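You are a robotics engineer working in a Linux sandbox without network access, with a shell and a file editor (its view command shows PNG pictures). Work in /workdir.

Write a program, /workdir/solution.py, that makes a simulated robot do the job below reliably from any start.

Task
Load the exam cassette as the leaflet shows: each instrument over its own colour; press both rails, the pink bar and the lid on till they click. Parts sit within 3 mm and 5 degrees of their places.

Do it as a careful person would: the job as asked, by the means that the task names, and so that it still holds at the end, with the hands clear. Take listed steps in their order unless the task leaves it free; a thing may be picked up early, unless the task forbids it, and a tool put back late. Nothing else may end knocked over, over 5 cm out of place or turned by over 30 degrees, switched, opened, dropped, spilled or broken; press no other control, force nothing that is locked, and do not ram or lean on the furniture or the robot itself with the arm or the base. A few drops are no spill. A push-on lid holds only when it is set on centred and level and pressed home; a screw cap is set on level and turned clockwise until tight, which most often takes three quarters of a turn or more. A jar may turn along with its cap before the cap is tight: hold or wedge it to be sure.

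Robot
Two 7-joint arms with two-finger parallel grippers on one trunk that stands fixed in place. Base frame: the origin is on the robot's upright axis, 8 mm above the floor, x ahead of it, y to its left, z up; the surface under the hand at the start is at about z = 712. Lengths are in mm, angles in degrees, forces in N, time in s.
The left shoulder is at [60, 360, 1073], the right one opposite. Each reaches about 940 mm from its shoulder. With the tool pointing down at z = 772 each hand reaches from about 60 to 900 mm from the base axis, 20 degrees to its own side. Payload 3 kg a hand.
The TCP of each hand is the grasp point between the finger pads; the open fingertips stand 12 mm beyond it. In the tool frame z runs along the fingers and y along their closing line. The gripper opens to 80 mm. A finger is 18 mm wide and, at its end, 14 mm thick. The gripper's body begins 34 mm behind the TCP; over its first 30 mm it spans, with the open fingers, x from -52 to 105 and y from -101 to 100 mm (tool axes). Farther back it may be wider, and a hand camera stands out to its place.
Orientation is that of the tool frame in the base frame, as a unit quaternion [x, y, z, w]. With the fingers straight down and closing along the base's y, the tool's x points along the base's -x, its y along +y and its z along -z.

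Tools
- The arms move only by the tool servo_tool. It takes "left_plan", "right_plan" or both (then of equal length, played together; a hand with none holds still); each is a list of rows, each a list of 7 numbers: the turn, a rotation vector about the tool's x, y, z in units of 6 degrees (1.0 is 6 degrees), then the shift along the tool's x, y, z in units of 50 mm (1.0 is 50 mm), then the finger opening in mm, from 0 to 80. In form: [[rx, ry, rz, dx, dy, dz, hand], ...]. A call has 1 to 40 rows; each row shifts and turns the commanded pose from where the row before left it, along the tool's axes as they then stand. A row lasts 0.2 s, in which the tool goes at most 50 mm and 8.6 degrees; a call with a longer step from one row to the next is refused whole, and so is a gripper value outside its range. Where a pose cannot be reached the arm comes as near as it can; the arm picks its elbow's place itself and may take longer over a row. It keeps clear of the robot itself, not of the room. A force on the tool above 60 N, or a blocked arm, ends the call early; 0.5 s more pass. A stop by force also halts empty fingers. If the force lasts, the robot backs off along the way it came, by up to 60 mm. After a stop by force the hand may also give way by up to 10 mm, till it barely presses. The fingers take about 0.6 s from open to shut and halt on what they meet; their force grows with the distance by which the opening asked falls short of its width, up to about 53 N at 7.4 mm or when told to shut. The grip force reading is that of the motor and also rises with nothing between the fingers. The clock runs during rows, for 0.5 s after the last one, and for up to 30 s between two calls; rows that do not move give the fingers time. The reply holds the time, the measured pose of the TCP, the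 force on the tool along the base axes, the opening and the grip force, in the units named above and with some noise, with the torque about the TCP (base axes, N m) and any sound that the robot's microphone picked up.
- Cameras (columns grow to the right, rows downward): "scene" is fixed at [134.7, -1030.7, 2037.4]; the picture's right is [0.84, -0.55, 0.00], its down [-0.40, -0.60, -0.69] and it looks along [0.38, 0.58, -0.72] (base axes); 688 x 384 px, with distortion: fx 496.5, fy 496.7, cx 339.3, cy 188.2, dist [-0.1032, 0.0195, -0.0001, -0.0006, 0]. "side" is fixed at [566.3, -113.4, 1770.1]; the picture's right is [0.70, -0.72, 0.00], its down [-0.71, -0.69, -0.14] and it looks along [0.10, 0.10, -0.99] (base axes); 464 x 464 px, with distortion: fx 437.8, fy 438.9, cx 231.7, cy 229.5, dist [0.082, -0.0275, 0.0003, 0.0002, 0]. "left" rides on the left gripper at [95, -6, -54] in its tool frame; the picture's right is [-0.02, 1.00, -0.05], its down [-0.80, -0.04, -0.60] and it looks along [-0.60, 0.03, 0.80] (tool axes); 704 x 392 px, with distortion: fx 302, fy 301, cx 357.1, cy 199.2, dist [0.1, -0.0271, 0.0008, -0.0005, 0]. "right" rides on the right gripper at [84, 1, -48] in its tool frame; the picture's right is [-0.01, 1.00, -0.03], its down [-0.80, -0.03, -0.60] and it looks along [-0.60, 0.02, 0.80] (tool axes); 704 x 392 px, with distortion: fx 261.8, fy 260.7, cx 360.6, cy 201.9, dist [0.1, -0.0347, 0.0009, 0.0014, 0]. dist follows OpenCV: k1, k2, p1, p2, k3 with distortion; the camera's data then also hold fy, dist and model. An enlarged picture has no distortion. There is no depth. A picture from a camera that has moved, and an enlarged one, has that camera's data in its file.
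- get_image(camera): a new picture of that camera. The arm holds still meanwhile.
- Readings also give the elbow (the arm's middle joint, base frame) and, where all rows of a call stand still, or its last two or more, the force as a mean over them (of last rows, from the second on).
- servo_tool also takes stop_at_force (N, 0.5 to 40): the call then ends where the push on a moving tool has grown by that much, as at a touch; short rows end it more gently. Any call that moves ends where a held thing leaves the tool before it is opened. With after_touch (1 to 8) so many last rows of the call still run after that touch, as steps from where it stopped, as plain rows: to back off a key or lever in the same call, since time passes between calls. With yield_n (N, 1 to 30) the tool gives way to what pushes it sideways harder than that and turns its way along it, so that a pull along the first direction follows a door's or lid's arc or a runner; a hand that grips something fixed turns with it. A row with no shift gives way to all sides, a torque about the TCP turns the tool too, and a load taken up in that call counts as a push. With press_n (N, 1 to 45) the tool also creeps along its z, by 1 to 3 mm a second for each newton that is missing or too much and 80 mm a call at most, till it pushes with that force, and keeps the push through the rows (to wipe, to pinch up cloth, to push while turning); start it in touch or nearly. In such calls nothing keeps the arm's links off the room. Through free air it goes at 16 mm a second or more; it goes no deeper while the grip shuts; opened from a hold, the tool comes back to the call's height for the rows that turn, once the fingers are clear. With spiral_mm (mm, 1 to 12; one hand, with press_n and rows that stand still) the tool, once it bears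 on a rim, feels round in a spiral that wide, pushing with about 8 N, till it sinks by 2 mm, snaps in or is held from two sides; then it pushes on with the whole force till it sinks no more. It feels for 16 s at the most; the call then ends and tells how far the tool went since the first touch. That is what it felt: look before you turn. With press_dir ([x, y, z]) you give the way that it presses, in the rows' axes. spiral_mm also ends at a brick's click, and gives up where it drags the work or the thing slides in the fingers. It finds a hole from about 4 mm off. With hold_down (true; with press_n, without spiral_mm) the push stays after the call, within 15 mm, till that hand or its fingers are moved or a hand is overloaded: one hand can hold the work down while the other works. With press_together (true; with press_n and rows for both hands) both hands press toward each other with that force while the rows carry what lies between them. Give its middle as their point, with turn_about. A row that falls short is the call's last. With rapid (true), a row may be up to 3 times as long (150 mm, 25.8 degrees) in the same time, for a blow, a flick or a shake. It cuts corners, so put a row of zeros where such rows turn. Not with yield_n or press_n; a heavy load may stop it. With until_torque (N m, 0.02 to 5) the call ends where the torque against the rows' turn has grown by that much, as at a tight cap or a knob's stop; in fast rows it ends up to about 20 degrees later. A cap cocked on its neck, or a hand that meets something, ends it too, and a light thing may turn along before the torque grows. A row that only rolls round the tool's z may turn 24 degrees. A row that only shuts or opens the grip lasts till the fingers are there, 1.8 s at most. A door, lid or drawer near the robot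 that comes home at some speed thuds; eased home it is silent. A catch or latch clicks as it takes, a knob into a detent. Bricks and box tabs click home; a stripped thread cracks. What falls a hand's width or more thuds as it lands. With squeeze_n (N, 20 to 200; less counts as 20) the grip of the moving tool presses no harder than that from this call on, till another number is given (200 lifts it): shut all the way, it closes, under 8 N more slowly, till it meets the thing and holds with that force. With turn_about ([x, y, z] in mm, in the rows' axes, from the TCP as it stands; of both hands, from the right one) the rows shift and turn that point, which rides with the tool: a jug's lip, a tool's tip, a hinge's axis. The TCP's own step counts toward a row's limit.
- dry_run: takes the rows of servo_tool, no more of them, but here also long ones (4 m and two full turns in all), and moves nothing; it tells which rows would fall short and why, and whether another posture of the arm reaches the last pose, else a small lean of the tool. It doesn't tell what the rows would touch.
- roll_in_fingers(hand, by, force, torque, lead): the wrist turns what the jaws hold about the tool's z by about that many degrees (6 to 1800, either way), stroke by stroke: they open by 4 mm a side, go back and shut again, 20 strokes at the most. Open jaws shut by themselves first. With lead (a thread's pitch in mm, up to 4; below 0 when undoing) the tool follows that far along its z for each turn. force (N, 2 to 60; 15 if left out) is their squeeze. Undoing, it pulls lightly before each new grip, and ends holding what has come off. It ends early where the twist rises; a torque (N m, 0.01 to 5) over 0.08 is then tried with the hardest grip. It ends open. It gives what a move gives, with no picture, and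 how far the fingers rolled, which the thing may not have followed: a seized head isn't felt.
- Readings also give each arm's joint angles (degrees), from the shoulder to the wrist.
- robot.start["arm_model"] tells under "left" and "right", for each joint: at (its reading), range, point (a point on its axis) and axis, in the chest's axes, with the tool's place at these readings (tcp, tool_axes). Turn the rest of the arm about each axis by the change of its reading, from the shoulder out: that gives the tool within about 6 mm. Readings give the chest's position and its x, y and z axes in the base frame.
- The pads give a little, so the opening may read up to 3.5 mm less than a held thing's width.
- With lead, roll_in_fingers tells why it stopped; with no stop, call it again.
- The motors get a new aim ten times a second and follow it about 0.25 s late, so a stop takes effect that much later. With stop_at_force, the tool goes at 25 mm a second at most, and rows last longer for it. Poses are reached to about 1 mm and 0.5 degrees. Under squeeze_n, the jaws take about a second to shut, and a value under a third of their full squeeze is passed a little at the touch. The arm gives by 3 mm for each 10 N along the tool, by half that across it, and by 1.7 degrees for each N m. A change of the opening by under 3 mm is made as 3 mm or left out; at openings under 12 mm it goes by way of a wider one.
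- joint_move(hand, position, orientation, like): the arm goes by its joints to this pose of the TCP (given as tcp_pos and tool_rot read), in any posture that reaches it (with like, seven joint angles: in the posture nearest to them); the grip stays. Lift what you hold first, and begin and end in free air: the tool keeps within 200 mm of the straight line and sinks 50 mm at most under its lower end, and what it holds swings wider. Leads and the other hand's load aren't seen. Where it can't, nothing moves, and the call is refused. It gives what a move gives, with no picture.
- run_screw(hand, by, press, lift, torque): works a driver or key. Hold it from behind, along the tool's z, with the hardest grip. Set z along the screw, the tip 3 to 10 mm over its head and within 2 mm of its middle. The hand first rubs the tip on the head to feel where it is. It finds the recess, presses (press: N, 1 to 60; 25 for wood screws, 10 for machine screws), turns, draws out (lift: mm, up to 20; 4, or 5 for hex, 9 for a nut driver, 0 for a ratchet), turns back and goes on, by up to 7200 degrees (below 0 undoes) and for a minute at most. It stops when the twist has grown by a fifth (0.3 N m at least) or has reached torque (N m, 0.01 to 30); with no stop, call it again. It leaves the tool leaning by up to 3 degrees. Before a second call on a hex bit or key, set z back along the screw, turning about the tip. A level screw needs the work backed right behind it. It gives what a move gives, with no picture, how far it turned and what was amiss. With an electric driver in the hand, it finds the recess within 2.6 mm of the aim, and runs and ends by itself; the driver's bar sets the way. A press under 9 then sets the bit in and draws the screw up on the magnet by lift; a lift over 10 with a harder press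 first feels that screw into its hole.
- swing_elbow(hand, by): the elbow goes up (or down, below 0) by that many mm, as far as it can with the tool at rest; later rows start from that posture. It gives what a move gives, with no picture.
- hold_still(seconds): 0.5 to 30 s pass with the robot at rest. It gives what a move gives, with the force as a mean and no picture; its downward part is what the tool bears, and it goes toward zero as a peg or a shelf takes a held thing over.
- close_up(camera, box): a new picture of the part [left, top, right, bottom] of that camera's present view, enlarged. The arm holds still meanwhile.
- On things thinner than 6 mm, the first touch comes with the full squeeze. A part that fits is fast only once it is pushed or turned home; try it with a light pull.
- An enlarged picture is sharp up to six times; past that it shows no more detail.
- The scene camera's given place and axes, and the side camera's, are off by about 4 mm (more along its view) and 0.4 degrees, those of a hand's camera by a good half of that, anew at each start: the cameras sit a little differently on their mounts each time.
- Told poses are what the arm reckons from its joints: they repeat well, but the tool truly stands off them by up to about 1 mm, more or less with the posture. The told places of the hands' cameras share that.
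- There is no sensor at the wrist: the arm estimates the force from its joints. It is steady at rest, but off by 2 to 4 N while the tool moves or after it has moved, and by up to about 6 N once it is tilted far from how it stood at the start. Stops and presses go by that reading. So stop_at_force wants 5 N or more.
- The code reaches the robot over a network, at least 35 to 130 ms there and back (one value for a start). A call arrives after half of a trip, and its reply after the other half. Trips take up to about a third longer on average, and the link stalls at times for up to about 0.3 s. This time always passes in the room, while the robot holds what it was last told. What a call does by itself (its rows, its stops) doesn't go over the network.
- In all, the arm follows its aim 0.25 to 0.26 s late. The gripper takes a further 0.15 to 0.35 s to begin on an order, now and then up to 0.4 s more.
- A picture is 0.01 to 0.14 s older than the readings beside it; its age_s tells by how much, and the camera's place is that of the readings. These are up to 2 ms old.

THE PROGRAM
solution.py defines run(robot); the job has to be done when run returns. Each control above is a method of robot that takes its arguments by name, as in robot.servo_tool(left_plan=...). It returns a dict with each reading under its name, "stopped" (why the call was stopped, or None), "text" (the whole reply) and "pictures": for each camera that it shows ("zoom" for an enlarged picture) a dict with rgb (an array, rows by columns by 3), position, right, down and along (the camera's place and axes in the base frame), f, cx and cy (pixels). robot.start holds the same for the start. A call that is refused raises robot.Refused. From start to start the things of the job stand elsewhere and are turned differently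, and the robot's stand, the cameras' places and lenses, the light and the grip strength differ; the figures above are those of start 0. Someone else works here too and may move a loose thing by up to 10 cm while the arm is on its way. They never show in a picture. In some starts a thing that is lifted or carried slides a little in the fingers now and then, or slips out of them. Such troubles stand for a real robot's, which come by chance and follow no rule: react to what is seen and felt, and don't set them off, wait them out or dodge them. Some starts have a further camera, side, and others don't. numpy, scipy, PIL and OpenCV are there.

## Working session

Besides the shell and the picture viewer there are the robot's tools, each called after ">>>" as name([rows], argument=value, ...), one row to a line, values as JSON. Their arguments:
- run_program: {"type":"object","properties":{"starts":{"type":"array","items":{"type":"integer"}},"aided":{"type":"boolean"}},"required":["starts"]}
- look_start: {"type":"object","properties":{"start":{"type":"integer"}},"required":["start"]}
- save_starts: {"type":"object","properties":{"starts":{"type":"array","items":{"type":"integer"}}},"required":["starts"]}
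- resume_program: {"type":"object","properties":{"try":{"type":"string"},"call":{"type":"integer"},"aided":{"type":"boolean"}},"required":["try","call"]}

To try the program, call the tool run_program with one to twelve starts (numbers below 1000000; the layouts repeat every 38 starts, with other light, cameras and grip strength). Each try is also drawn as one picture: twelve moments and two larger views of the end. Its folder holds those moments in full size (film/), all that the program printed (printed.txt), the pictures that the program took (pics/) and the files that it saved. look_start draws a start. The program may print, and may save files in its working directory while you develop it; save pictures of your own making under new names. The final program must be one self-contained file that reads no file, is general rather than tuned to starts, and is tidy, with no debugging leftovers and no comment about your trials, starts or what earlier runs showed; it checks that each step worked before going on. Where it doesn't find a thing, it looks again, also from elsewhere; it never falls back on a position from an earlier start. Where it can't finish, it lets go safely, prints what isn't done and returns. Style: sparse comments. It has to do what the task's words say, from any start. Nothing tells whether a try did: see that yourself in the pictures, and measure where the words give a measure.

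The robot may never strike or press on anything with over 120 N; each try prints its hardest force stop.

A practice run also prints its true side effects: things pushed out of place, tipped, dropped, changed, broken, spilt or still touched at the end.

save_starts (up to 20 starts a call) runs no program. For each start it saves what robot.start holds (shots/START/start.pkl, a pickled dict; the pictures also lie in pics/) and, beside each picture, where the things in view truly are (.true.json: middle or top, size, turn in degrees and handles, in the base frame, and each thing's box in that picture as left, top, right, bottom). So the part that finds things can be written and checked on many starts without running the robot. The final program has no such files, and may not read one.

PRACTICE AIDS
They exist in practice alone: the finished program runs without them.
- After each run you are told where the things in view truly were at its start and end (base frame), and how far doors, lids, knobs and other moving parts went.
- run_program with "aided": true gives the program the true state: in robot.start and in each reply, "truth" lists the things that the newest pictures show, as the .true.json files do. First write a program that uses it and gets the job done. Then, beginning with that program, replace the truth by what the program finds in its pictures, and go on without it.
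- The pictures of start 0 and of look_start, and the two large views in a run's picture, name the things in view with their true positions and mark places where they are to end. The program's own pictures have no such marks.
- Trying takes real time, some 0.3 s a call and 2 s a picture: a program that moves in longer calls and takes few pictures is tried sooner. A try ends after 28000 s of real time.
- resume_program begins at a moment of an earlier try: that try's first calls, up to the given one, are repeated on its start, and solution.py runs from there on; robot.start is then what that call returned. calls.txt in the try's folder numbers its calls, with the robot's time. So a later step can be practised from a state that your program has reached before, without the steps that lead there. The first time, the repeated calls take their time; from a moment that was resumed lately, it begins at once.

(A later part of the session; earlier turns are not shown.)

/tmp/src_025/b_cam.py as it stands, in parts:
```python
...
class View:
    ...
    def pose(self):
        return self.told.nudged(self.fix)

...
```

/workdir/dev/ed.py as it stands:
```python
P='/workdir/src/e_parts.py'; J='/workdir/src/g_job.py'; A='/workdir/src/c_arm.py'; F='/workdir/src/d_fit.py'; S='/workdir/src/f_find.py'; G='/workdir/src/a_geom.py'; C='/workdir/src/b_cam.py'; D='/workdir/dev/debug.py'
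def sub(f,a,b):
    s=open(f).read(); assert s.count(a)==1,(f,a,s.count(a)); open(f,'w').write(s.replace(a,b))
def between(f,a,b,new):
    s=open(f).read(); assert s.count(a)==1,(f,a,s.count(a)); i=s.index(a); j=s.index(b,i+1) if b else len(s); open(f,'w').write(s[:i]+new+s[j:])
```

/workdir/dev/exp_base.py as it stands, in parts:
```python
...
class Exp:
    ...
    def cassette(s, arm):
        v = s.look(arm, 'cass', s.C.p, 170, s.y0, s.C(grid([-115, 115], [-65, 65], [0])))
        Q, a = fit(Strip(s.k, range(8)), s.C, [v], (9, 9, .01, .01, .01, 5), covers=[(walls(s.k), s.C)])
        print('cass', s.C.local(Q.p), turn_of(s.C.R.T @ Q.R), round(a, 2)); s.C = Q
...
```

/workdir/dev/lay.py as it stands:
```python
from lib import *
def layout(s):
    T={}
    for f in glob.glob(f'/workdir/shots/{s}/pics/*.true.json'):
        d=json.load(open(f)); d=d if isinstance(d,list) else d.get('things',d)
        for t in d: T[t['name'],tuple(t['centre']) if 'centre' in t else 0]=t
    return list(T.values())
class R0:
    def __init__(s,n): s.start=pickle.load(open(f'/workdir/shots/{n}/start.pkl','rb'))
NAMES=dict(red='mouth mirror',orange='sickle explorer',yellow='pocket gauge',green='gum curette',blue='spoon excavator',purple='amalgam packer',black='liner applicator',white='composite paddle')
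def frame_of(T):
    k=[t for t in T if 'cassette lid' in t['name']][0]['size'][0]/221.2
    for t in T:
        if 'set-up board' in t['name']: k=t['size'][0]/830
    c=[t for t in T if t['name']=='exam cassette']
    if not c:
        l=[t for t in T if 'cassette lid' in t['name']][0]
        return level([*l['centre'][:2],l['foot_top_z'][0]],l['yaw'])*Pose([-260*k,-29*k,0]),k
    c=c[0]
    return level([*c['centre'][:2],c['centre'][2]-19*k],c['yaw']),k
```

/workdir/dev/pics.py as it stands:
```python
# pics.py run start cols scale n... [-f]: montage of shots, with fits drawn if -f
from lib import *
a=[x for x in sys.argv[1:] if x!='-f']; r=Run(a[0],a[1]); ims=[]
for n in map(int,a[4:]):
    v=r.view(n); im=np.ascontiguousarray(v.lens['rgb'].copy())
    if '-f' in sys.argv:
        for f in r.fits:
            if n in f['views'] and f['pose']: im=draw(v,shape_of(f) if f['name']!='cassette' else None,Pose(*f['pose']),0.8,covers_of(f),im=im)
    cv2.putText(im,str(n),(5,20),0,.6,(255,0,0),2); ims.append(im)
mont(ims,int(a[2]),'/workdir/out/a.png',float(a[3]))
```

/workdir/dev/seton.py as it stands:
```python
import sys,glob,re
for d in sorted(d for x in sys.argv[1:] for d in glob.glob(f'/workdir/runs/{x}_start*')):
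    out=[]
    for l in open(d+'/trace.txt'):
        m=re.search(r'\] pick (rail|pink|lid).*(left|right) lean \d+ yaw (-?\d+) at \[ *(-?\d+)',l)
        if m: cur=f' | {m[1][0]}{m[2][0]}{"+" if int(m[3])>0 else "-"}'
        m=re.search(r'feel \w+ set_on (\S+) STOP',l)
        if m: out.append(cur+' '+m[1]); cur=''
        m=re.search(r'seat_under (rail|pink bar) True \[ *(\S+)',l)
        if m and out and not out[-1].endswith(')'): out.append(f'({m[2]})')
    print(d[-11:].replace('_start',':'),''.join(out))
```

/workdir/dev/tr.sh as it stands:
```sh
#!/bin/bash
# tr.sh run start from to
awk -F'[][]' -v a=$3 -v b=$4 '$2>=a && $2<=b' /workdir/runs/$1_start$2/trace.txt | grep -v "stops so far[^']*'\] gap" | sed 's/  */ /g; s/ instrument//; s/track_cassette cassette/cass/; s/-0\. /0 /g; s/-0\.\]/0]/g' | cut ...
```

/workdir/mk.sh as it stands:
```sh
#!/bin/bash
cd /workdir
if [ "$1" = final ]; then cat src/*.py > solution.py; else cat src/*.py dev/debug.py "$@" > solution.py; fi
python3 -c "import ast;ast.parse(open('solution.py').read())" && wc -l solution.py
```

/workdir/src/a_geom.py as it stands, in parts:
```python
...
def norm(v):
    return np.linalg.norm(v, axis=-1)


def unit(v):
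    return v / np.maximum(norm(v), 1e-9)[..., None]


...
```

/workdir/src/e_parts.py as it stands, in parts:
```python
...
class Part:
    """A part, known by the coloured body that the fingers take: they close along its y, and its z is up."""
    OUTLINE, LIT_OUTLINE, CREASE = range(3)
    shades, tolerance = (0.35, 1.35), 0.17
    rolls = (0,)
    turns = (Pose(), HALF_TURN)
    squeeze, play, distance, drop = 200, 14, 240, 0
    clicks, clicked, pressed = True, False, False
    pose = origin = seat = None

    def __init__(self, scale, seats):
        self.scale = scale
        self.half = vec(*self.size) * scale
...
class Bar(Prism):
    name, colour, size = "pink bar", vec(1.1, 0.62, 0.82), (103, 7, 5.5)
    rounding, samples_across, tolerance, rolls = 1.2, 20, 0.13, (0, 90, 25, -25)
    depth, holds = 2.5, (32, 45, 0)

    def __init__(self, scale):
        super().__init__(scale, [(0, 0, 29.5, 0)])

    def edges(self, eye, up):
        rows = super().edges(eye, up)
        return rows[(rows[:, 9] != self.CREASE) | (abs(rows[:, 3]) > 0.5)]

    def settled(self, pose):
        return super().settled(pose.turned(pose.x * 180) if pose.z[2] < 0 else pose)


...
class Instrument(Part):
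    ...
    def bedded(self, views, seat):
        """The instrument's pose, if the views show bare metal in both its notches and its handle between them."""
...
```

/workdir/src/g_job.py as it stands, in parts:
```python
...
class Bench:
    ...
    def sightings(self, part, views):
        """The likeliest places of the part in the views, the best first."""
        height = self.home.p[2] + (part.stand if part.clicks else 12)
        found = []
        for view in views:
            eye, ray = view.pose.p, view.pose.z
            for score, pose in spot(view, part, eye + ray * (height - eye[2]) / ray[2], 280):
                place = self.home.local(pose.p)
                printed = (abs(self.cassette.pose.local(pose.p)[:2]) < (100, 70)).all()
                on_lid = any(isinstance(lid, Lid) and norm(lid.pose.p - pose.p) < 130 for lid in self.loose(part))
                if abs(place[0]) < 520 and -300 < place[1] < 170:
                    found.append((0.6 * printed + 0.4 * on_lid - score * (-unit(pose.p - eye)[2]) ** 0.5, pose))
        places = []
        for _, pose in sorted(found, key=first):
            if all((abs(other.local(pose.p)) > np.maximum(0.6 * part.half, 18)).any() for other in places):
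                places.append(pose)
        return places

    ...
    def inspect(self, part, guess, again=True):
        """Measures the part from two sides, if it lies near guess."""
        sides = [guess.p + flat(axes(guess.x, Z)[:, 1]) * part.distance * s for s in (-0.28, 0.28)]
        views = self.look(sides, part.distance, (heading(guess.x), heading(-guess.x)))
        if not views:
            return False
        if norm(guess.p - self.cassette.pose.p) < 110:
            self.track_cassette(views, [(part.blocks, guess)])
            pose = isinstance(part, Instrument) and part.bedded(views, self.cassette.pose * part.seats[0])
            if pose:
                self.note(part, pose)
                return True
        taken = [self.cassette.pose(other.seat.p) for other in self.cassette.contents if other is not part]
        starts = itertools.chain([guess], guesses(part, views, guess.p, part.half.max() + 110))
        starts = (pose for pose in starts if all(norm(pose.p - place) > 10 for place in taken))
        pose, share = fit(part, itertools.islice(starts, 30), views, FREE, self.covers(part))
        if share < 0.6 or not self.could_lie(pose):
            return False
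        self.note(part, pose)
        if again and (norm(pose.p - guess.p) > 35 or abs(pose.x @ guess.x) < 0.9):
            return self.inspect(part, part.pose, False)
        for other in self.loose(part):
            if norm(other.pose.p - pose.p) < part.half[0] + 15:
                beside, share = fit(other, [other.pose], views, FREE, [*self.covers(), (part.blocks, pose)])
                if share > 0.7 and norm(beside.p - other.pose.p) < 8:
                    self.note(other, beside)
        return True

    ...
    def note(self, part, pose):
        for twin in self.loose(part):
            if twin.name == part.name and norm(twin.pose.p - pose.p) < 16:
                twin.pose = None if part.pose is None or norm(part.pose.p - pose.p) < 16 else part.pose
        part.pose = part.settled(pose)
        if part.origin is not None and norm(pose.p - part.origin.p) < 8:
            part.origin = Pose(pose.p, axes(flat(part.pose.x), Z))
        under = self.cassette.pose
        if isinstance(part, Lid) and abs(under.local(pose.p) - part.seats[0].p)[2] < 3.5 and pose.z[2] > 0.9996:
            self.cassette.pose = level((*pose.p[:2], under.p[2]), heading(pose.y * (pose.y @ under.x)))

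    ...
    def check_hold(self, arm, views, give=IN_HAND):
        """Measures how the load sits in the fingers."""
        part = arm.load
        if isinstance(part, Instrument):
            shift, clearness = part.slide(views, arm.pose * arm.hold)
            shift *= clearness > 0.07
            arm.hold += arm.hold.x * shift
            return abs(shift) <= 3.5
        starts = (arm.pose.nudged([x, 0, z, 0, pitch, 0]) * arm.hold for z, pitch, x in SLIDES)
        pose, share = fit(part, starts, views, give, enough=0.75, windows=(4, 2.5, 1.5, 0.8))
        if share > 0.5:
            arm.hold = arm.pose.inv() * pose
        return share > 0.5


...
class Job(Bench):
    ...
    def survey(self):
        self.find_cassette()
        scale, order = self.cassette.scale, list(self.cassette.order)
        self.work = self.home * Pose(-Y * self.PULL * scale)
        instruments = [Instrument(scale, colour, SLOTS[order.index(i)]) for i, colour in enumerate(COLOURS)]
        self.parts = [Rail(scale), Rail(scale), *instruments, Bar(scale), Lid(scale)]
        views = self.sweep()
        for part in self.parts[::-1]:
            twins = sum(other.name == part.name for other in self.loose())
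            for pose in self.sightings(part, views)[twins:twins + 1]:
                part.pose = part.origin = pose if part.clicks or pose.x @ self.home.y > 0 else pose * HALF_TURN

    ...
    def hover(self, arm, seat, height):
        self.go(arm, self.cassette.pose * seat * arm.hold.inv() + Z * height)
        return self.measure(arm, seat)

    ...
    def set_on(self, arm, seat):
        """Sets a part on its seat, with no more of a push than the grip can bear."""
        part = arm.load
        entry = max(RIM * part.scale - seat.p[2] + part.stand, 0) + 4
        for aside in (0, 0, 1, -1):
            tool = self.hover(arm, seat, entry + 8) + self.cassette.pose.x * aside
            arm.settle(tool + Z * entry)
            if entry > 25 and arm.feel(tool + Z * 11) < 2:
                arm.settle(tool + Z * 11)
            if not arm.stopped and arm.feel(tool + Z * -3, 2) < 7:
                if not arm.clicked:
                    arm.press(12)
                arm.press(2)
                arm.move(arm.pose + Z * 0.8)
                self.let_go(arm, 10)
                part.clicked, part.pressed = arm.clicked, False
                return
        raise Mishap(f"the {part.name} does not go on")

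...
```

```bash
cd /workdir; dev/tr.sh 027 65 76 150 | grep -v "fit cass \[[0-9]*\] 0.9" | cut -c1-130; dev/tr.sh 027 38 166 186
```

```text
[78] fit inspect rail [76, 78] 0.90 x1 [-0.2 0.6 0. ] [ 2.2 0 -0.2]
[78] fit inspect rail [76, 78] 0.89 x1 [-0.4 0. 0.6] [ 0.3 0 0 ]
[78] seat_under rail False [324.7 -3.9 -6.9] [90.1 -0.7 -1.7]
[78] pick rail [ 324.6 -179.2 6.6] yaw 178 tilt 90 strain 0.0 right lean 1 yaw 96 at [-72.2 0. 8.2]
[80] fit pick rail [80] 0.99 x1 [-0.7 0 -0.5] [ 0. 0.1 0 ]
[82] feel right pick 0.3 [-0.6 0 0.3]
[83] fingers right 0 17.9 [ 0.4 0.1 -0.2] [0. 0. 0.]
[83] hand_over right
[85] fit check_hold rail [85] 0.72 x30 [ 1.4 -0.3 0 ] [-0.3 0 0.7]
[90] fit check_hold rail [89, 90] 0.78 x1 [-0.4 1.2 -1.9] [0 0.8 -0.2]
[92] feel left hand_over 0.8 [-0.1 1. 1. ]
[93] fingers left 0 11.2 [0 0.1 0. ] [0 0. 0.1]
[94] fingers right 45 44.8 [ 0.1 0.2 -0.1] [-0.1 -0.1 0.1]
[100] fit check_hold rail [100] 0.84 x1 [0.4 0. 0.5] [0 -0.5 0.1]
[101] settle 1 -0.29 -0.34 -0.11 0.35
[102] feel left set_on 22.6 STOP [ 0.6 0.6 22.6]
[104] fit check_hold rail [104] 0.81 x1 [ 0. 0 0.1] [ 0. 0.1 -0.1]
[106] settle 2 -0.07 0.38 0.22 -0.29
[107] feel left set_on -0.0 [ 0.4 0.3 0 ]
[108] settle 1 0.31 -0.17 -0.37 0.28
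[109] feel left set_on 3.6 [0.1 0.2 3.6]
[110] text left ['heard: snap'] gap 11.2
[110] press 12 -0.6 True [3.0, -2.8, 5.0]
[111] press 2 0.0 True [1.9, -0.6, 1.5]
[112] let_go rail [ 1.8 -90.6 13.9] yaw 180 tilt 0
[113] fingers left 21.2 21.3 [ 0.1 -0.4 -0.6] [0. 0. 0.]
[118] fit cass [116, 118] 0.87 x1 [-0.2 0.8 0 ] [ 0. 0. -0.3]
[118] fit inspect rail [116, 118] 0.87 x1 [ 0.3 -0.1 -1.1] [-0.2 -0.4 -0.1]
[118] seat_under rail True [ 0.1 0.2 -0.7] [-0.4 0. 0. ]
[124] fit inspect rail [122, 124] 0.88 x1 [ 0.4 0 -0.7] [ 0.1 -0.1 0.1]
[124] seat_under rail False [267.8 19.5 -4.5] [1.1 0.2 0.4]
[124] pick rail [ 268.7 -158.4 9.1] yaw 180 tilt 1 strain 0.0 right lean 0 yaw 98 at [0. 0. 7.2]
[126] fit pick rail [126] 0.92 x1 [ 0.3 0.3 0 ] [0 0 0]
[128] feel right pick -0.8 [ 0.4 -0.3 -0.8]
[130] fingers right 0 11.0 [-0.1 0.2 -0.1] [-0.2 -0.4 0. ]
[132] fit check_hold rail [132] 0.88 x1 [-0.1 0.1 0.4] [-0.1 -0.3 0.2]
[137] settle 5 -0.57 0.23 -0.12 -0.23
[138] feel right set_on 0.3 [0.5 0.1 0.3]
[139] settle 1 0.52 0.29 0.39 -0.23
[140] text right ['heard: snap'] gap 11.0
[140] feel right set_on 2.6 STOP [-0.4 0.2 2.6]
[141] press 2 0.1 True [4.0, 1.7, -0.6]
[142] let_go rail [ -0.3 -174.7 13.2] yaw 180 tilt 0
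[143] fingers right 21.0 21.1 [ 0. 0 -0.1] [0. 0. 0.]
[148] fit cass [146, 148] 0.85 x1 [-0.1 -4.2 0 ] [ 0. 0 0.]
[148] fit inspect rail [146, 148] 0.86 x1 [-0.5 3.8 0.1] [0.2 0.5 0. ]
[148] seat_under rail True [ 0.2 0.4 -0.2] [0.3 0.3 0. ]
[166] feel right set_on 8.3 STOP [0 0. 8.3]
[168] fit check_hold rail [168] 0.81 x1 [-0.4 0.1 0.3] [ 0.1 0.2 -0.1]
[168] fit cass [168] 0.95 x1 [0.5 0.3 0. ] [0 0. 0.]
[171] settle 3 0.18 0.06 0.13 0.22
[172] feel right set_on -0.5 [-0.1 -0.1 -0.4]
[173] settle 1 0.19 -0.39 -0.64 -0.35
[174] feel right set_on 8.7 STOP [-0.2 -0.2 8.8]
[176] fit check_hold rail [176] 0.69 x30 [0 0.2 -0.4] [ 0.1 0. -0.1]
[176] fit cass [176] 0.95 x1 [ 0.4 -0.3 0 ] [0 0 0.]
[180] settle 4 -0.12 -0.31 -0.43 0.11
[181] feel right set_on -0.2 [ 0.5 0.6 -0.2]
[182] settle 1 0.18 -0.21 -0.01 0.11
[183] feel right set_on 6.5 STOP [-0.5 -0.7 6.5]
[184] press 12 -2.6 False [1.8, 5.2, 11.0]
[185] press 2 3.4 False [-2.3, 2.0, 1.0]
[186] let_go rail [ -1.1 -168.8 18.1] yaw 180 tilt 0
```

```bash
cd /workdir/dev; cat > e6.py <<'E'
from ed import *
sub(J, 'enough=0.75, windows', 'enough=part.plain, windows')
sub(P, '''    shades, tolerance = (0.35, 1.35), 0.17
''', '''    shades, tolerance, plain = (0.35, 1.35), 0.17, 0.75
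''')
sub(P, '''    depth, holds = 2.5, (32, 45, 0)
''', '''    depth, holds, plain = 2.5, (32, 45, 0), 0.92
''')
sub(J, '''        for aside in (0, 0, 1, -1):
            tool = self.hover(arm, seat, entry + 8) + self.cassette.pose.x * aside
''', '''        for aside in (0 * X, 0 * X, X, -X, 0.8 * Y, -0.8 * Y):
            tool = self.hover(arm, seat, entry + 8) + self.cassette.pose.R @ aside
''')
sub(J, 'pose = isinstance(part, Instrument) and part.bedded(views, self.cassette.pose * part.seats[0])',
       'railed = isinstance(part, Instrument) and len(self.cassette.contents) >= 2\n            pose = railed and part.bedded(views, self.cassette.pose * part.seats[0])')
sub(J, 'if part.origin is not None and norm(pose.p - part.origin.p) < 8:', 'if part.origin is None or norm(pose.p - part.origin.p) < 8:')
sub(J, 'part.pose = part.origin = pose if', 'part.pose = pose if')
sub(J, '''                if abs(place[0]) < 520 and -300 < place[1] < 170:
                    found.append((0.6 * printed + 0.4 * on_lid - score * (-unit(pose.p - eye)[2]) ** 0.5, pose))
''', '''                along_rack = isinstance(part, Instrument) and abs(pose.x @ self.home.x) > 0.95
                doubt = 0.6 * printed + 0.4 * on_lid + 0.3 * along_rack
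                if abs(place[0]) < 520 and -300 < place[1] < 170:
                    found.append((doubt - score * (-unit(pose.p - eye)[2]) ** 0.5, pose))
''')
E
python3 e6.py; cd ..; ./mk.sh; grep -h "Trying again" runs/02*/printed.txt | sed 's/^[^ ]* //' | sort | uniq -c; grep "slide check_hold" runs/02*/trace.txt | awk '{v=$(NF-1); if (v>2.5||v<-2.5) print}' | cut -c1-100; export OMP_NUM_THREADS=1; cat dev/resurvey.py | head -30; python3 dev/resurvey.py 024 025 027 | cut -c1-150
```

```text
1561 solution.py
      5 Trying again: something is in the way of the green instrument.
      1 Trying again: something is in the way of the purple instrument.
      1 Trying again: something is in the way of the red instrument.
      8 Trying again: something is in the way of the white instrument.
      5 Trying again: the fingers missed the green instrument.
      1 Trying again: the fingers missed the red instrument.
      1 Trying again: the green instrument sits badly in the fingers.
      3 Trying again: the left arm fell short.
      1 Trying again: the lid is no longer where it was.
      1 Trying again: the pink bar does not go on.
      3 Trying again: the pink bar is no longer where it was.
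      3 Trying again: the pink bar slipped out.
      1 Trying again: the rail does not go home.
     10 Trying again: the right arm fell short.
      1 Trying again: the white instrument is no longer where it was.
      2 Trying again: the white instrument sits badly in the fingers.
# resurvey.py runs: repeats the survey on logged sweeps and compares with the truth of the layout
from lay import *
import time,re
for d in sorted(sum([glob.glob(f'/workdir/runs/{p}_start*') for p in sys.argv[1].split(',')],[])):
    run,st=d.split('/')[-1].split('_start'); r=Run(run,st); tr=open(d+'/trace.txt').read()
    n1=int(re.search(r'\[(\d+)\] survey',tr)[1]); n0=int(re.findall(r'\[(\d+)\] calibrate',tr)[-1])
    V=[r.view(n) for n in r.S if n0<n<=n1]; f=[f for f in r.fits if f['name']=='cassette'][0]
    j=Job(R0(int(st)%38)); j.find_cassette=lambda:j.adopt(Cassette(Pose(*f['starts'][0]),f['k'],np.arange(8))); j.sweep=lambda:V
    t=time.time(); j.survey(); T=layout(int(st)%38); bad=[]
    for p in j.parts:
        n=NAMES.get(p.name.split()[0],p.name.split()[-1]); e=min([norm(flat(vec(*t['centre'])-p.pose.p)) for t in T if n in t['name']],default=0) if p.pose else 999
        if e>25: bad.append((p.name,round(e)))
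    print(run,st,round(time.time()-t,1),bad,end=' | ')
024 20 5.8 [] | 024 34 5.6 [('pink bar', 40)] | 024 40 5.6 [] | 024 49 5.7 [] | 
```

```bash
cd /workdir; export OMP_NUM_THREADS=1; python3 dev/resurvey.py 025,027; grep "white instrument is no longer" runs/02*/printed.txt
```

```text
025 46 5.9 [] | 025 51 5.5 [] | 025 53 5.4 [] | 025 54 5.4 [] | 025 57 5.4 [] | 025 61 5.4 [] | 025 66 5.4 [('black instrument', 274)] | 025 70 5.2 [] | 027 38 5.5 [] | 027 39 5.4 [] | 027 51 5.4 [] | 027 65 5.4 [] | 027 66 5.3 [('black instrument', 115)] | 027 73 5.4 [] | runs/020_start49/printed.txt:[390] Trying again: the white instrument is no longer where it was.
```

>>> run_program(starts=[66,38,39,79,80,81,82,83], aided=true)

```text
start 66: the program ran to its end; ended at 793 s after 480 calls; force stops 0; side effects: none; picture: runs/028_start66/film.png
truly, at the start (base frame, mm): mouth mirror middle [756.0, 305.0, 733.0], turned -79.0 degrees; sickle explorer middle [726.0, 400.0, 733.0], turned 101.0 degrees; pocket gauge middle [757.0, 238.0, 733.0], turned -79.0 degrees; gum curette middle [714.0, 465.0, 733.0], turned 101.0 degrees; spoon excavator middle [733.0, 368.0, 733.0], turned -79.0 degrees; amalgam packer middle [751.0, 271.0, 733.0], turned -79.0 degrees; liner applicator middle [720.0, 433.0, 733.0], turned 101.0 degrees; composite paddle middle [739.0, 336.0, 733.0], turned -79.0 degrees; notched rail middle [630.0, 33.0, 726.0], turned -86.0 degrees; notched rail middle [742.0, -198.0, 729.0], turned -79.0 degrees; hold-down bar middle [684.0, -253.0, 725.0], turned 97.0 degrees; slotted cassette lid middle [881.0, -171.0, 734.0], turned -79.0 degrees; exam cassette middle [801.0, 88.0, 739.0], turned -79.0 degrees; cassette set-up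 board middle [777.0, 83.0, 725.0], turned -79.0 degrees
truly, at the end (base frame, mm): sickle explorer middle [789.0, 146.0, 737.0], turned 101.0 degrees; pocket gauge middle [795.0, 123.0, 737.0], turned -79.0 degrees; gum curette middle [799.0, 99.0, 737.0], turned 101.0 degrees; spoon excavator middle [804.0, 75.0, 737.0], turned -79.0 degrees; amalgam packer middle [808.0, 51.0, 737.0], turned -79.0 degrees; liner applicator middle [812.0, 28.0, 737.0], turned 101.0 degrees; composite paddle middle [817.0, 5.0, 737.0], turned -79.0 degrees; notched rail middle [843.0, 95.0, 733.0], turned -79.0 degrees; notched rail middle [760.0, 79.0, 733.0], turned -79.0 degrees; slotted cassette lid middle [801.0, 87.0, 765.0], turned -79.0 degrees
[474] The cassette is loaded and closed.

start 38: the program ran to its end; ended at 818 s after 474 calls; force stops 0; side effects: none; picture: runs/028_start38/film.png
truly, at the start (base frame, mm): mouth mirror middle [774.0, 184.0, 733.0], turned -76.0 degrees; sickle explorer middle [740.0, 274.0, 733.0], turned 104.0 degrees; pocket gauge middle [780.0, 120.0, 733.0], turned -76.0 degrees; gum curette middle [733.0, 305.0, 733.0], turned 104.0 degrees; spoon excavator middle [748.0, 243.0, 733.0], turned -76.0 degrees; amalgam packer middle [772.0, 151.0, 733.0], turned -76.0 degrees; liner applicator middle [725.0, 335.0, 733.0], turned 104.0 degrees; composite paddle middle [756.0, 212.0, 733.0], turned -76.0 degrees; notched rail middle [730.0, -314.0, 726.0], turned 110.0 degrees; notched rail middle [792.0, -301.0, 729.0], turned -76.0 degrees; hold-down bar middle [688.0, -94.0, 725.0], turned 104.0 degrees; slotted cassette lid middle [924.0, -267.0, 733.0], turned -76.0 degrees; cassette set-up board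 middle [808.0, -28.0, 725.0], turned -76.0 degrees; exam cassette middle [831.0, -22.0, 738.0], turned -76.0 degrees
truly, at the end (base frame, mm): sickle explorer middle [817.0, 35.0, 737.0], turned 104.0 degrees; gum curette middle [829.0, -10.0, 737.0], turned 104.0 degrees; spoon excavator middle [834.0, -32.0, 737.0], turned -76.0 degrees; amalgam packer middle [840.0, -55.0, 737.0], turned -75.0 degrees; liner applicator middle [846.0, -77.0, 737.0], turned 105.0 degrees; composite paddle middle [850.0, -99.0, 737.0], turned -75.0 degrees; notched rail middle [871.0, -11.0, 733.0], turned 105.0 degrees; notched rail middle [792.0, -31.0, 733.0], turned -75.0 degrees; hold-down bar middle [831.0, -21.0, 748.0], turned 105.0 degrees; slotted cassette lid middle [831.0, -21.0, 763.0], turned -75.0 degrees
[145] Trying again: the rail is no longer where it was.
[468] The cassette is loaded and closed.

start 39: the program ran to its end; ended at 813 s after 456 calls; force stops 0; side effects: none; picture: runs/028_start39/film.png
truly, at the start (base frame, mm): mouth mirror middle [795.0, 37.0, 743.0], turned -91.0 degrees; sickle explorer middle [787.0, 130.0, 743.0], turned -91.0 degrees; pocket gauge middle [783.0, -25.0, 743.0], turned -91.0 degrees; gum curette middle [787.0, 161.0, 743.0], turned 89.0 degrees; spoon excavator middle [786.0, 99.0, 743.0], turned -91.0 degrees; amalgam packer middle [784.0, 6.0, 743.0], turned -91.0 degrees; liner applicator middle [788.0, 192.0, 743.0], turned 89.0 degrees; composite paddle middle [785.0, 68.0, 743.0], turned -91.0 degrees; notched rail middle [594.0, -434.0, 729.0], turned 86.0 degrees; notched rail middle [682.0, -424.0, 740.0], turned -91.0 degrees; hold-down bar middle [599.0, -183.0, 733.0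], turned 74.0 degrees; slotted cassette lid middle [816.0, -427.0, 744.0], turned -91.0 degrees; cassette set-up board middle [770.0, -172.0, 736.0], turned -91.0 degrees; exam cassette middle [794.0, -172.0, 749.0], turned -91.0 degrees
truly, at the end (base frame, mm): mouth mirror middle [805.0, -92.0, 747.0], turned -91.0 degrees; pocket gauge middle [793.0, -137.0, 747.0], turned -91.0 degrees; gum curette middle [794.0, -160.0, 747.0], turned 89.0 degrees; spoon excavator middle [792.0, -183.0, 747.0], turned -91.0 degrees; amalgam packer middle [792.0, -205.0, 747.0], turned -91.0 degrees; liner applicator middle [792.0, -228.0, 747.0], turned 89.0 degrees; composite paddle middle [790.0, -250.0, 747.0], turned -91.0 degrees; notched rail middle [753.0, -170.0, 743.0], turned 89.0 degrees; notched rail middle [833.0, -172.0, 743.0], turned -91.0 degrees; slotted cassette lid middle [793.0, -171.0, 773.0], turned -91.0 degrees
[80] Trying again: the rail is no longer where it was.
[450] The cassette is loaded and closed.

start 79: the program ran to its end; ended at 910 s after 492 calls; force stops 0; side effects: none; picture: runs/028_start79/film.png
truly, at the start (base frame, mm): mouth mirror middle [807.0, 66.0, 735.0], turned -91.0 degrees; sickle explorer middle [799.0, 160.0, 735.0], turned -91.0 degrees; pocket gauge middle [795.0, 3.0, 735.0], turned -91.0 degrees; gum curette middle [800.0, 192.0, 735.0], turned -91.0 degrees; spoon excavator middle [798.0, 129.0, 735.0], turned -91.0 degrees; amalgam packer middle [796.0, 34.0, 735.0], turned -91.0 degrees; liner applicator middle [800.0, 223.0, 735.0], turned -91.0 degrees; composite paddle middle [797.0, 97.0, 735.0], turned -91.0 degrees; notched rail middle [629.0, -487.0, 728.0], turned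 90.0 degrees; notched rail middle [692.0, -401.0, 731.0], turned -91.0 degrees; hold-down bar middle [646.0, -151.0, 727.0], turned -91.0 degrees; slotted cassette lid middle [827.0, -405.0, 735.0], turned -91.0 degrees; cassette set-up board middle [781.0, -146.0, 727.0], turned -91.0 degrees; exam cassette middle [805.0, -147.0, 740.0], turned -91.0 degrees
truly, at the end (base frame, mm): mouth mirror middle [816.0, -70.0, 739.0], turned -92.0 degrees; sickle explorer middle [805.0, -92.0, 739.0], turned -91.0 degrees; pocket gauge middle [804.0, -115.0, 739.0], turned -91.0 degrees; gum curette middle [805.0, -138.0, 739.0], turned -92.0 degrees; spoon excavator middle [802.0, -161.0, 739.0], turned -92.0 degrees; amalgam packer middle [802.0, -184.0, 739.0], turned -92.0 degrees; liner applicator middle [801.0, -207.0, 739.0], turned -92.0 degrees; composite paddle middle [799.0, -230.0, 739.0], turned -9.0 degrees; notched rail middle [763.0, -149.0, 735.0], turned 88.0 degrees; notched rail middle [844.0, -151.0, 735.0], turned -92.0 degrees; slotted cassette lid middle [803.0, -150.0, 765.0], turned -92.0 degrees
[486] The cassette is loaded and closed.

start 80: the program ran to its end; ended at 744 s after 453 calls; force stops 0; side effects: none; picture: runs/028_start80/film.png
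truly, at the start (base frame, mm): mouth mirror middle [794.0, 116.0, 735.0], turned -98.0 degrees; sickle explorer middle [797.0, 209.0, 735.0], turned -98.0 degrees; pocket gauge middle [775.0, 56.0, 735.0], turned -98.0 degrees; gum curette middle [806.0, 270.0, 735.0], turned -98.0 degrees; spoon excavator middle [793.0, 179.0, 735.0], turned -98.0 degrees; amalgam packer middle [779.0, 87.0, 735.0], turned -98.0 degrees; liner applicator middle [802.0, 240.0, 735.0], turned 82.0 degrees; composite paddle middle [788.0, 148.0, 735.0], turned -98.0 degrees; notched rail middle [573.0, -306.0, 732.0], turned 86.0 degrees; notched rail middle [533.0, -297.0, 724.0], turned 83.0 degrees; hold-down bar middle [612.0, -54.0, 728.0], turned -98.0 degrees; slotted cassette lid middle [759.0, -345.0, 736.0], turned -98.0 degrees; cassette set-up board middle [744.0, -88.0, 728.0], turned -98.0 degrees; exam cassette middle [767.0, -91.0, 741.0], turned -98.0 degrees
truly, at the end (base frame, mm): mouth mirror middle [786.0, -12.0, 739.0], turned -98.0 degrees; pocket gauge middle [769.0, -56.0, 739.0], turned -98.0 degrees; gum curette middle [766.0, -78.0, 739.0], turned -98.0 degrees; spoon excavator middle [763.0, -100.0, 739.0], turned -98.0 degrees; amalgam packer middle [760.0, -123.0, 739.0], turned -98.0 degrees; liner applicator middle [756.0, -145.0, 739.0], turned 81.0 degrees; composite paddle middle [752.0, -167.0, 739.0], turned -98.0 degrees; notched rail middle [804.0, -95.0, 736.0], turned 82.0 degrees; notched rail middle [725.0, -83.0, 736.0], turned 82.0 degrees; slotted cassette lid middle [765.0, -89.0, 765.0], turned -98.0 degrees
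[447] The cassette is loaded and closed.

start 81: the program ran to its end; ended at 797 s after 460 calls; force stops 0; side effects: none; picture: runs/028_start81/film.png
truly, at the start (base frame, mm): mouth mirror middle [798.0, 132.0, 741.0], turned -86.0 degrees; sickle explorer middle [777.0, 293.0, 741.0], turned 94.0 degrees; pocket gauge middle [792.0, 67.0, 741.0], turned -86.0 degrees; gum curette middle [782.0, 228.0, 741.0], turned 94.0 degrees; spoon excavator middle [784.0, 196.0, 741.0], turned -86.0 degrees; amalgam packer middle [790.0, 99.0, 741.0], turned -86.0 degrees; liner applicator middle [779.0, 261.0, 741.0], turned 94.0 degrees; composite paddle middle [786.0, 164.0, 741.0], turned -86.0 degrees; notched rail middle [653.0, -418.0, 733.0], turned -102.0 degrees; notched rail middle [723.0, -357.0, 737.0], turned -86.0 degrees; hold-down bar middle [633.0, -85.0, 733.0], turned -97.0 degrees; slotted cassette lid middle [862.0, -348.0, 741.0], turned -86.0 degrees; cassette set-up board middle [792.0, -87.0, 733.0], turned -86.0 degrees; exam cassette middle [816.0, -85.0, 746.0], turned -86.0 degrees
truly, at the end (base frame, mm): sickle explorer middle [813.0, -28.0, 745.0], turned 94.0 degrees; gum curette middle [815.0, -74.0, 745.0], turned 93.0 degrees; spoon excavator middle [817.0, -98.0, 745.0], turned -87.0 degrees; amalgam packer middle [816.0, -121.0, 745.0], turned -87.0 degrees; liner applicator middle [817.0, -145.0, 745.0], turned 93.0 degrees; composite paddle middle [819.0, -169.0, 745.0], turned -87.0 degrees; notched rail middle [773.0, -89.0, 741.0], turned -87.0 degrees; notched rail middle [857.0, -83.0, 741.0], turned -87.0 degrees; slotted cassette lid middle [815.0, -86.0, 772.0], turned -86.0 degrees
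[454] The cassette is loaded and closed.

start 82: the program ran to its end; ended at 781 s after 447 calls; force stops 0; side effects: none; picture: runs/028_start82/film.png
truly, at the start (base frame, mm): mouth mirror middle [783.0, 188.0, 741.0], turned -80.0 degrees; sickle explorer middle [756.0, 277.0, 741.0], turned -80.0 degrees; pocket gauge middle [784.0, 125.0, 741.0], turned -80.0 degrees; gum curette middle [751.0, 308.0, 741.0], turned 100.0 degrees; spoon excavator middle [762.0, 247.0, 741.0], turned -80.0 degrees; amalgam packer middle [779.0, 155.0, 741.0], turned -80.0 degrees; liner applicator middle [745.0, 338.0, 741.0], turned 100.0 degrees; composite paddle middle [767.0, 216.0, 741.0], turned -80.0 degrees; notched rail middle [709.0, -291.0, 737.0], turned 105.0 degrees; notched rail middle [766.0, -286.0, 737.0], turned -80.0 degrees; hold-down bar middle [679.0, -86.0, 733.0], turned 103.0 degrees; slotted cassette lid middle [897.0, -262.0, 741.0], turned -80.0 degrees
truly, at the end (base frame, mm): sickle explorer middle [815.0, 38.0, 745.0], turned -80.0 degrees; gum curette middle [822.0, -6.0, 745.0], turned 100.0 degrees; spoon excavator middle [826.0, -29.0, 745.0], turned -80.0 degrees; amalgam packer middle [830.0, -51.0, 745.0], turned -80.0 degrees; liner applicator middle [834.0, -73.0, 745.0], turned 100.0 degrees; composite paddle middle [837.0, -95.0, 745.0], turned -80.0 degrees; notched rail middle [785.0, -25.0, 741.0], turned -80.0 degrees; notched rail middle [863.0, -11.0, 741.0], turned -80.0 degrees; hold-down bar middle [824.0, -18.0, 756.0], turned 100.0 degrees; slotted cassette lid middle [824.0, -18.0, 771.0], turned -80.0 degrees
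[114] Trying again: the rail is no longer where it was.
[441] The cassette is loaded and closed.

start 83: the program ran to its end; ended at 686 s after 424 calls; force stops 0; side effects: none; picture: runs/028_start83/film.png
truly, at the start (base frame, mm): mouth mirror middle [791.0, 315.0, 732.0], turned -88.0 degrees; sickle explorer middle [776.0, 444.0, 732.0], turned 92.0 degrees; pocket gauge middle [782.0, 250.0, 732.0], turned -88.0 degrees; gum curette middle [777.0, 412.0, 732.0], turned -88.0 degrees; spoon excavator middle [778.0, 379.0, 732.0], turned -88.0 degrees; amalgam packer middle [781.0, 282.0, 732.0], turned -88.0 degrees; liner applicator middle [775.0, 476.0, 732.0], turned -88.0 degrees; composite paddle middle [779.0, 347.0, 732.0], turned -88.0 degrees; notched rail middle [653.0, -174.0, 728.0], turned 92.0 degrees; notched rail middle [700.0, -172.0, 728.0], turned -88.0 degrees; hold-down bar middle [658.0, 80.0, 724.0], turned 86.0 degrees; slotted cassette lid middle [840.0, -168.0, 733.0], turned -88.0 degrees; exam cassette middle [802.0, 96.0, 738.0], turned -88.0 degrees; cassette set-up board middle [777.0, 96.0, 724.0], turned -88.0 degrees
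truly, at the end (base frame, mm): mouth mirror middle [809.0, 179.0, 736.0], turned -88.0 degrees; sickle explorer middle [798.0, 155.0, 736.0], turned 92.0 degrees; pocket gauge middle [799.0, 132.0, 736.0], turned -88.0 degrees; gum curette middle [800.0, 108.0, 736.0], turned -88.0 degrees; spoon excavator middle [801.0, 85.0, 736.0], turned -88.0 degrees; amalgam packer middle [803.0, 61.0, 736.0], turned -88.0 degrees; liner applicator middle [801.0, 38.0, 736.0], turned -88.0 degrees; composite paddle middle [802.0, 14.0, 736.0], turned -88.0 degrees; notched rail middle [758.0, 95.0, 732.0], turned 92.0 degrees; notched rail middle [842.0, 98.0, 732.0], turned -88.0 degrees; slotted cassette lid middle [800.0, 96.0, 763.0], turned -88.0 degrees
[328] Trying again: the pink bar is no longer where it was.
[418] The cassette is loaded and closed.
```

```bash
cd /workdir; export OMP_NUM_THREADS=1; python3 dev/rep.py 028 | cut -c1-130; python3 dev/seton.py 028; cp solution.py /tmp/sol_028.py; cp -r src /tmp/src_028; rm out/a.png; python3 dev/pics.py 028 66 2 0.9 26 28
```

```text
== 028_start38
   [143] fit inspect rail [141, 143] 0.67 x30 [-0. 0.6 -0. ] [1.5 0.1 0. ]
   [145] fit pick rail [145] 0.00 x1 [0. 0. 0.] [0. 0. 0.]
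   [145] ## Trying again: the rail is no longer where it was.
   [470] SCORE (2.2, 1, 'gauge') (2.2, 0, 'paddle') yaw 1 unseen 0 home [-1.6 -0.4]
== 028_start39
   [80] fit pick rail [80] 0.00 x1 [0. 0. 0.] [0. 0. 0.]
   [80] ## Trying again: the rail is no longer where it was.
   [132] feel right pick 4.5 STOP [0.4 0.1 4.5]
   [452] SCORE (1.6, 0, 'paddle') (1.2, 0, 'mirror') yaw 0 unseen 0 home [-1.2 -0.7]
== 028_start66
   [97] fit inspect black instrument [95, 97] 0.33 x1 [-1. -0.9 3.4] [ 0. 3.3 -6.1]
   [101] fit inspect black instrument [99, 101] 0.33 x1 [-1.8 -6.2 -2.9] [ 1.3 -4.6 3.4]
   [328] fit inspect black instrument [326, 328] 0.26 x3 [ 1.9 -2.8 2.8] [-0.6 -7. 1.1]
   [476] SCORE (2.3, 0, 'mirror') (1.2, 0, 'gauge') yaw 0 unseen 0 home [ 1.1 -0.2]
== 028_start79
   [94] fit check_hold rail [94] 0.82 x1 [ 1.9 -0.4 -0. ] [-0.6 -0.1 0.5]
   [109] fit check_hold rail [109] 0.72 x30 [ 0.3 0.3 -1.8] [-0.1 -2.7 -0.2]
   [115] fit check_hold rail [115] 0.83 x7 [0.8 0.1 5.5] [-0.1 5.9 0. ]
   [119] fit check_hold rail [119] 0.86 x1 [-0.2 0.1 2.4] [-0. 3.4 0.2]
   [123] fit check_hold rail [123] 0.90 x7 [ 0.1 -0.2 5.1] [ 0.1 6.1 -0.2]
   [368] fit pick white instrument [368] 1.00 x1 [2.2 0.4 0. ] [0. 0. 0.1]
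   [384] fit track_cassette cassette [382, 384] 0.67 x1 [ 2.6 0.7 -0. ] [-0. 0. 0.4]
   [403] fit check_hold pink bar [403] 0.88 x30 [-2.2 0.1 -0.1] [-0. 0.6 -0.1]
   [410] fit check_hold pink bar [410] 0.96 x1 [ 2. -0.1 -0.2] [ 0. -0.6 0.1]
   [488] SCORE (1.7, 0, 'curette') (1.3, 7, 'paddle') yaw 7 unseen 0 home [ 3.1 -2.2]
== 028_start80
   [117] feel right pick 3.1 STOP [-0.3 0.8 3.1]
   [449] SCORE (2.0, 0, 'paddle') (1.2, 1, 'applicator') yaw 1 unseen 0 home [-1.3 -2.6]
== 028_start81
   [51] fit check_hold pink bar [51] 0.97 x1 [ 0.2 -0.1 -1.6] [ 0. 2.8 -0. ]
   [456] SCORE (2.3, 0, 'explorer') (2.1, 1, 'applicator') yaw 1 unseen 0 home [ 0.6 -1.2]
== 028_start82
   [114] fit pick rail [114] 0.00 x1 [0. 0. 0.] [0. 0. 0.]
   [114] ## Trying again: the rail is no longer where it was.
   [320] fit pick white instrument [320] 0.88 x1 [ 2.9 -0.5 0. ] [-0. 0. 0.1]
   [407] feel right pick 1.1 STOP [-0.4 -0.4 1.1]
   [411] fit check_hold lid [411] 0.88 x1 [-2.4 0.2 0.8] [-0. -1.7 -0.2]
   [443] SCORE (1.2, 0, 'paddle') (1.1, 0, 'gauge') yaw 1 unseen 0 home [0.5 0. ]
== 028_start83
   [118] fit check_hold rail [118] 0.79 x1 [-0.4 0.1 -2.1] [-0. 2.8 -0.1]
   [322] slide bedded purple instrument [320, 322] 2.2 0.15
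   [328] fit pick pink bar [328] 0.16 x1 [ 3.7 0.8 -0. ] [-0. -0. -0.1]
   [328] ## Trying again: the pink bar is no longer where it was.
   [336] fit inspect pink bar [334, 336] 0.68 x9 [53.3 5.8 1. ] [ 0.1 -0.1 0.1]
   [420] SCORE (2.1, 0, 'mirror') (1.8, 0, 'packer') yaw 0 unseen 0 home [ 0.4 -1.5]
028:38  | rr+ 3.9(0.4) | rr+ 5.3(0.) | pl- 3.3(0.2) | lr+ 5.8
028:39  | rr+ 4.8(-0.5) | rr+ 5.0(0.2) | pr+ 3.4(0.6) | lr- 4.3
028:66  | rr+ 4.4(-0.1) | pr+ 4.4(1.) | lr+ 4.6
028:79  | rr+ 5.0 15.5 4.2 6.0(-0.1) | rr+ 4.4(-0.3) | pr+ 12.7 4.8(-0.7) | lr- 4.5
028:80  | rr+ 4.1(-0.6) | rr+ 3.9(0.1) | pl- 4.4(1.9) | lr- 3.8
028:81  | rr+ 4.6(-0.3) | rr+ 9.8 4.0(-0.7) | pl- 5.2(-1.4)
028:82  | rr+ 4.1(-0.) | rr- 4.1(-0.) | pl- 8.6 9.0 7.7 5.0(-0.2) | lr+ 5.1
028:83  | rr+ 3.8(-0.4) | pl- 5.1(0.1) | lr+ 4.3
```

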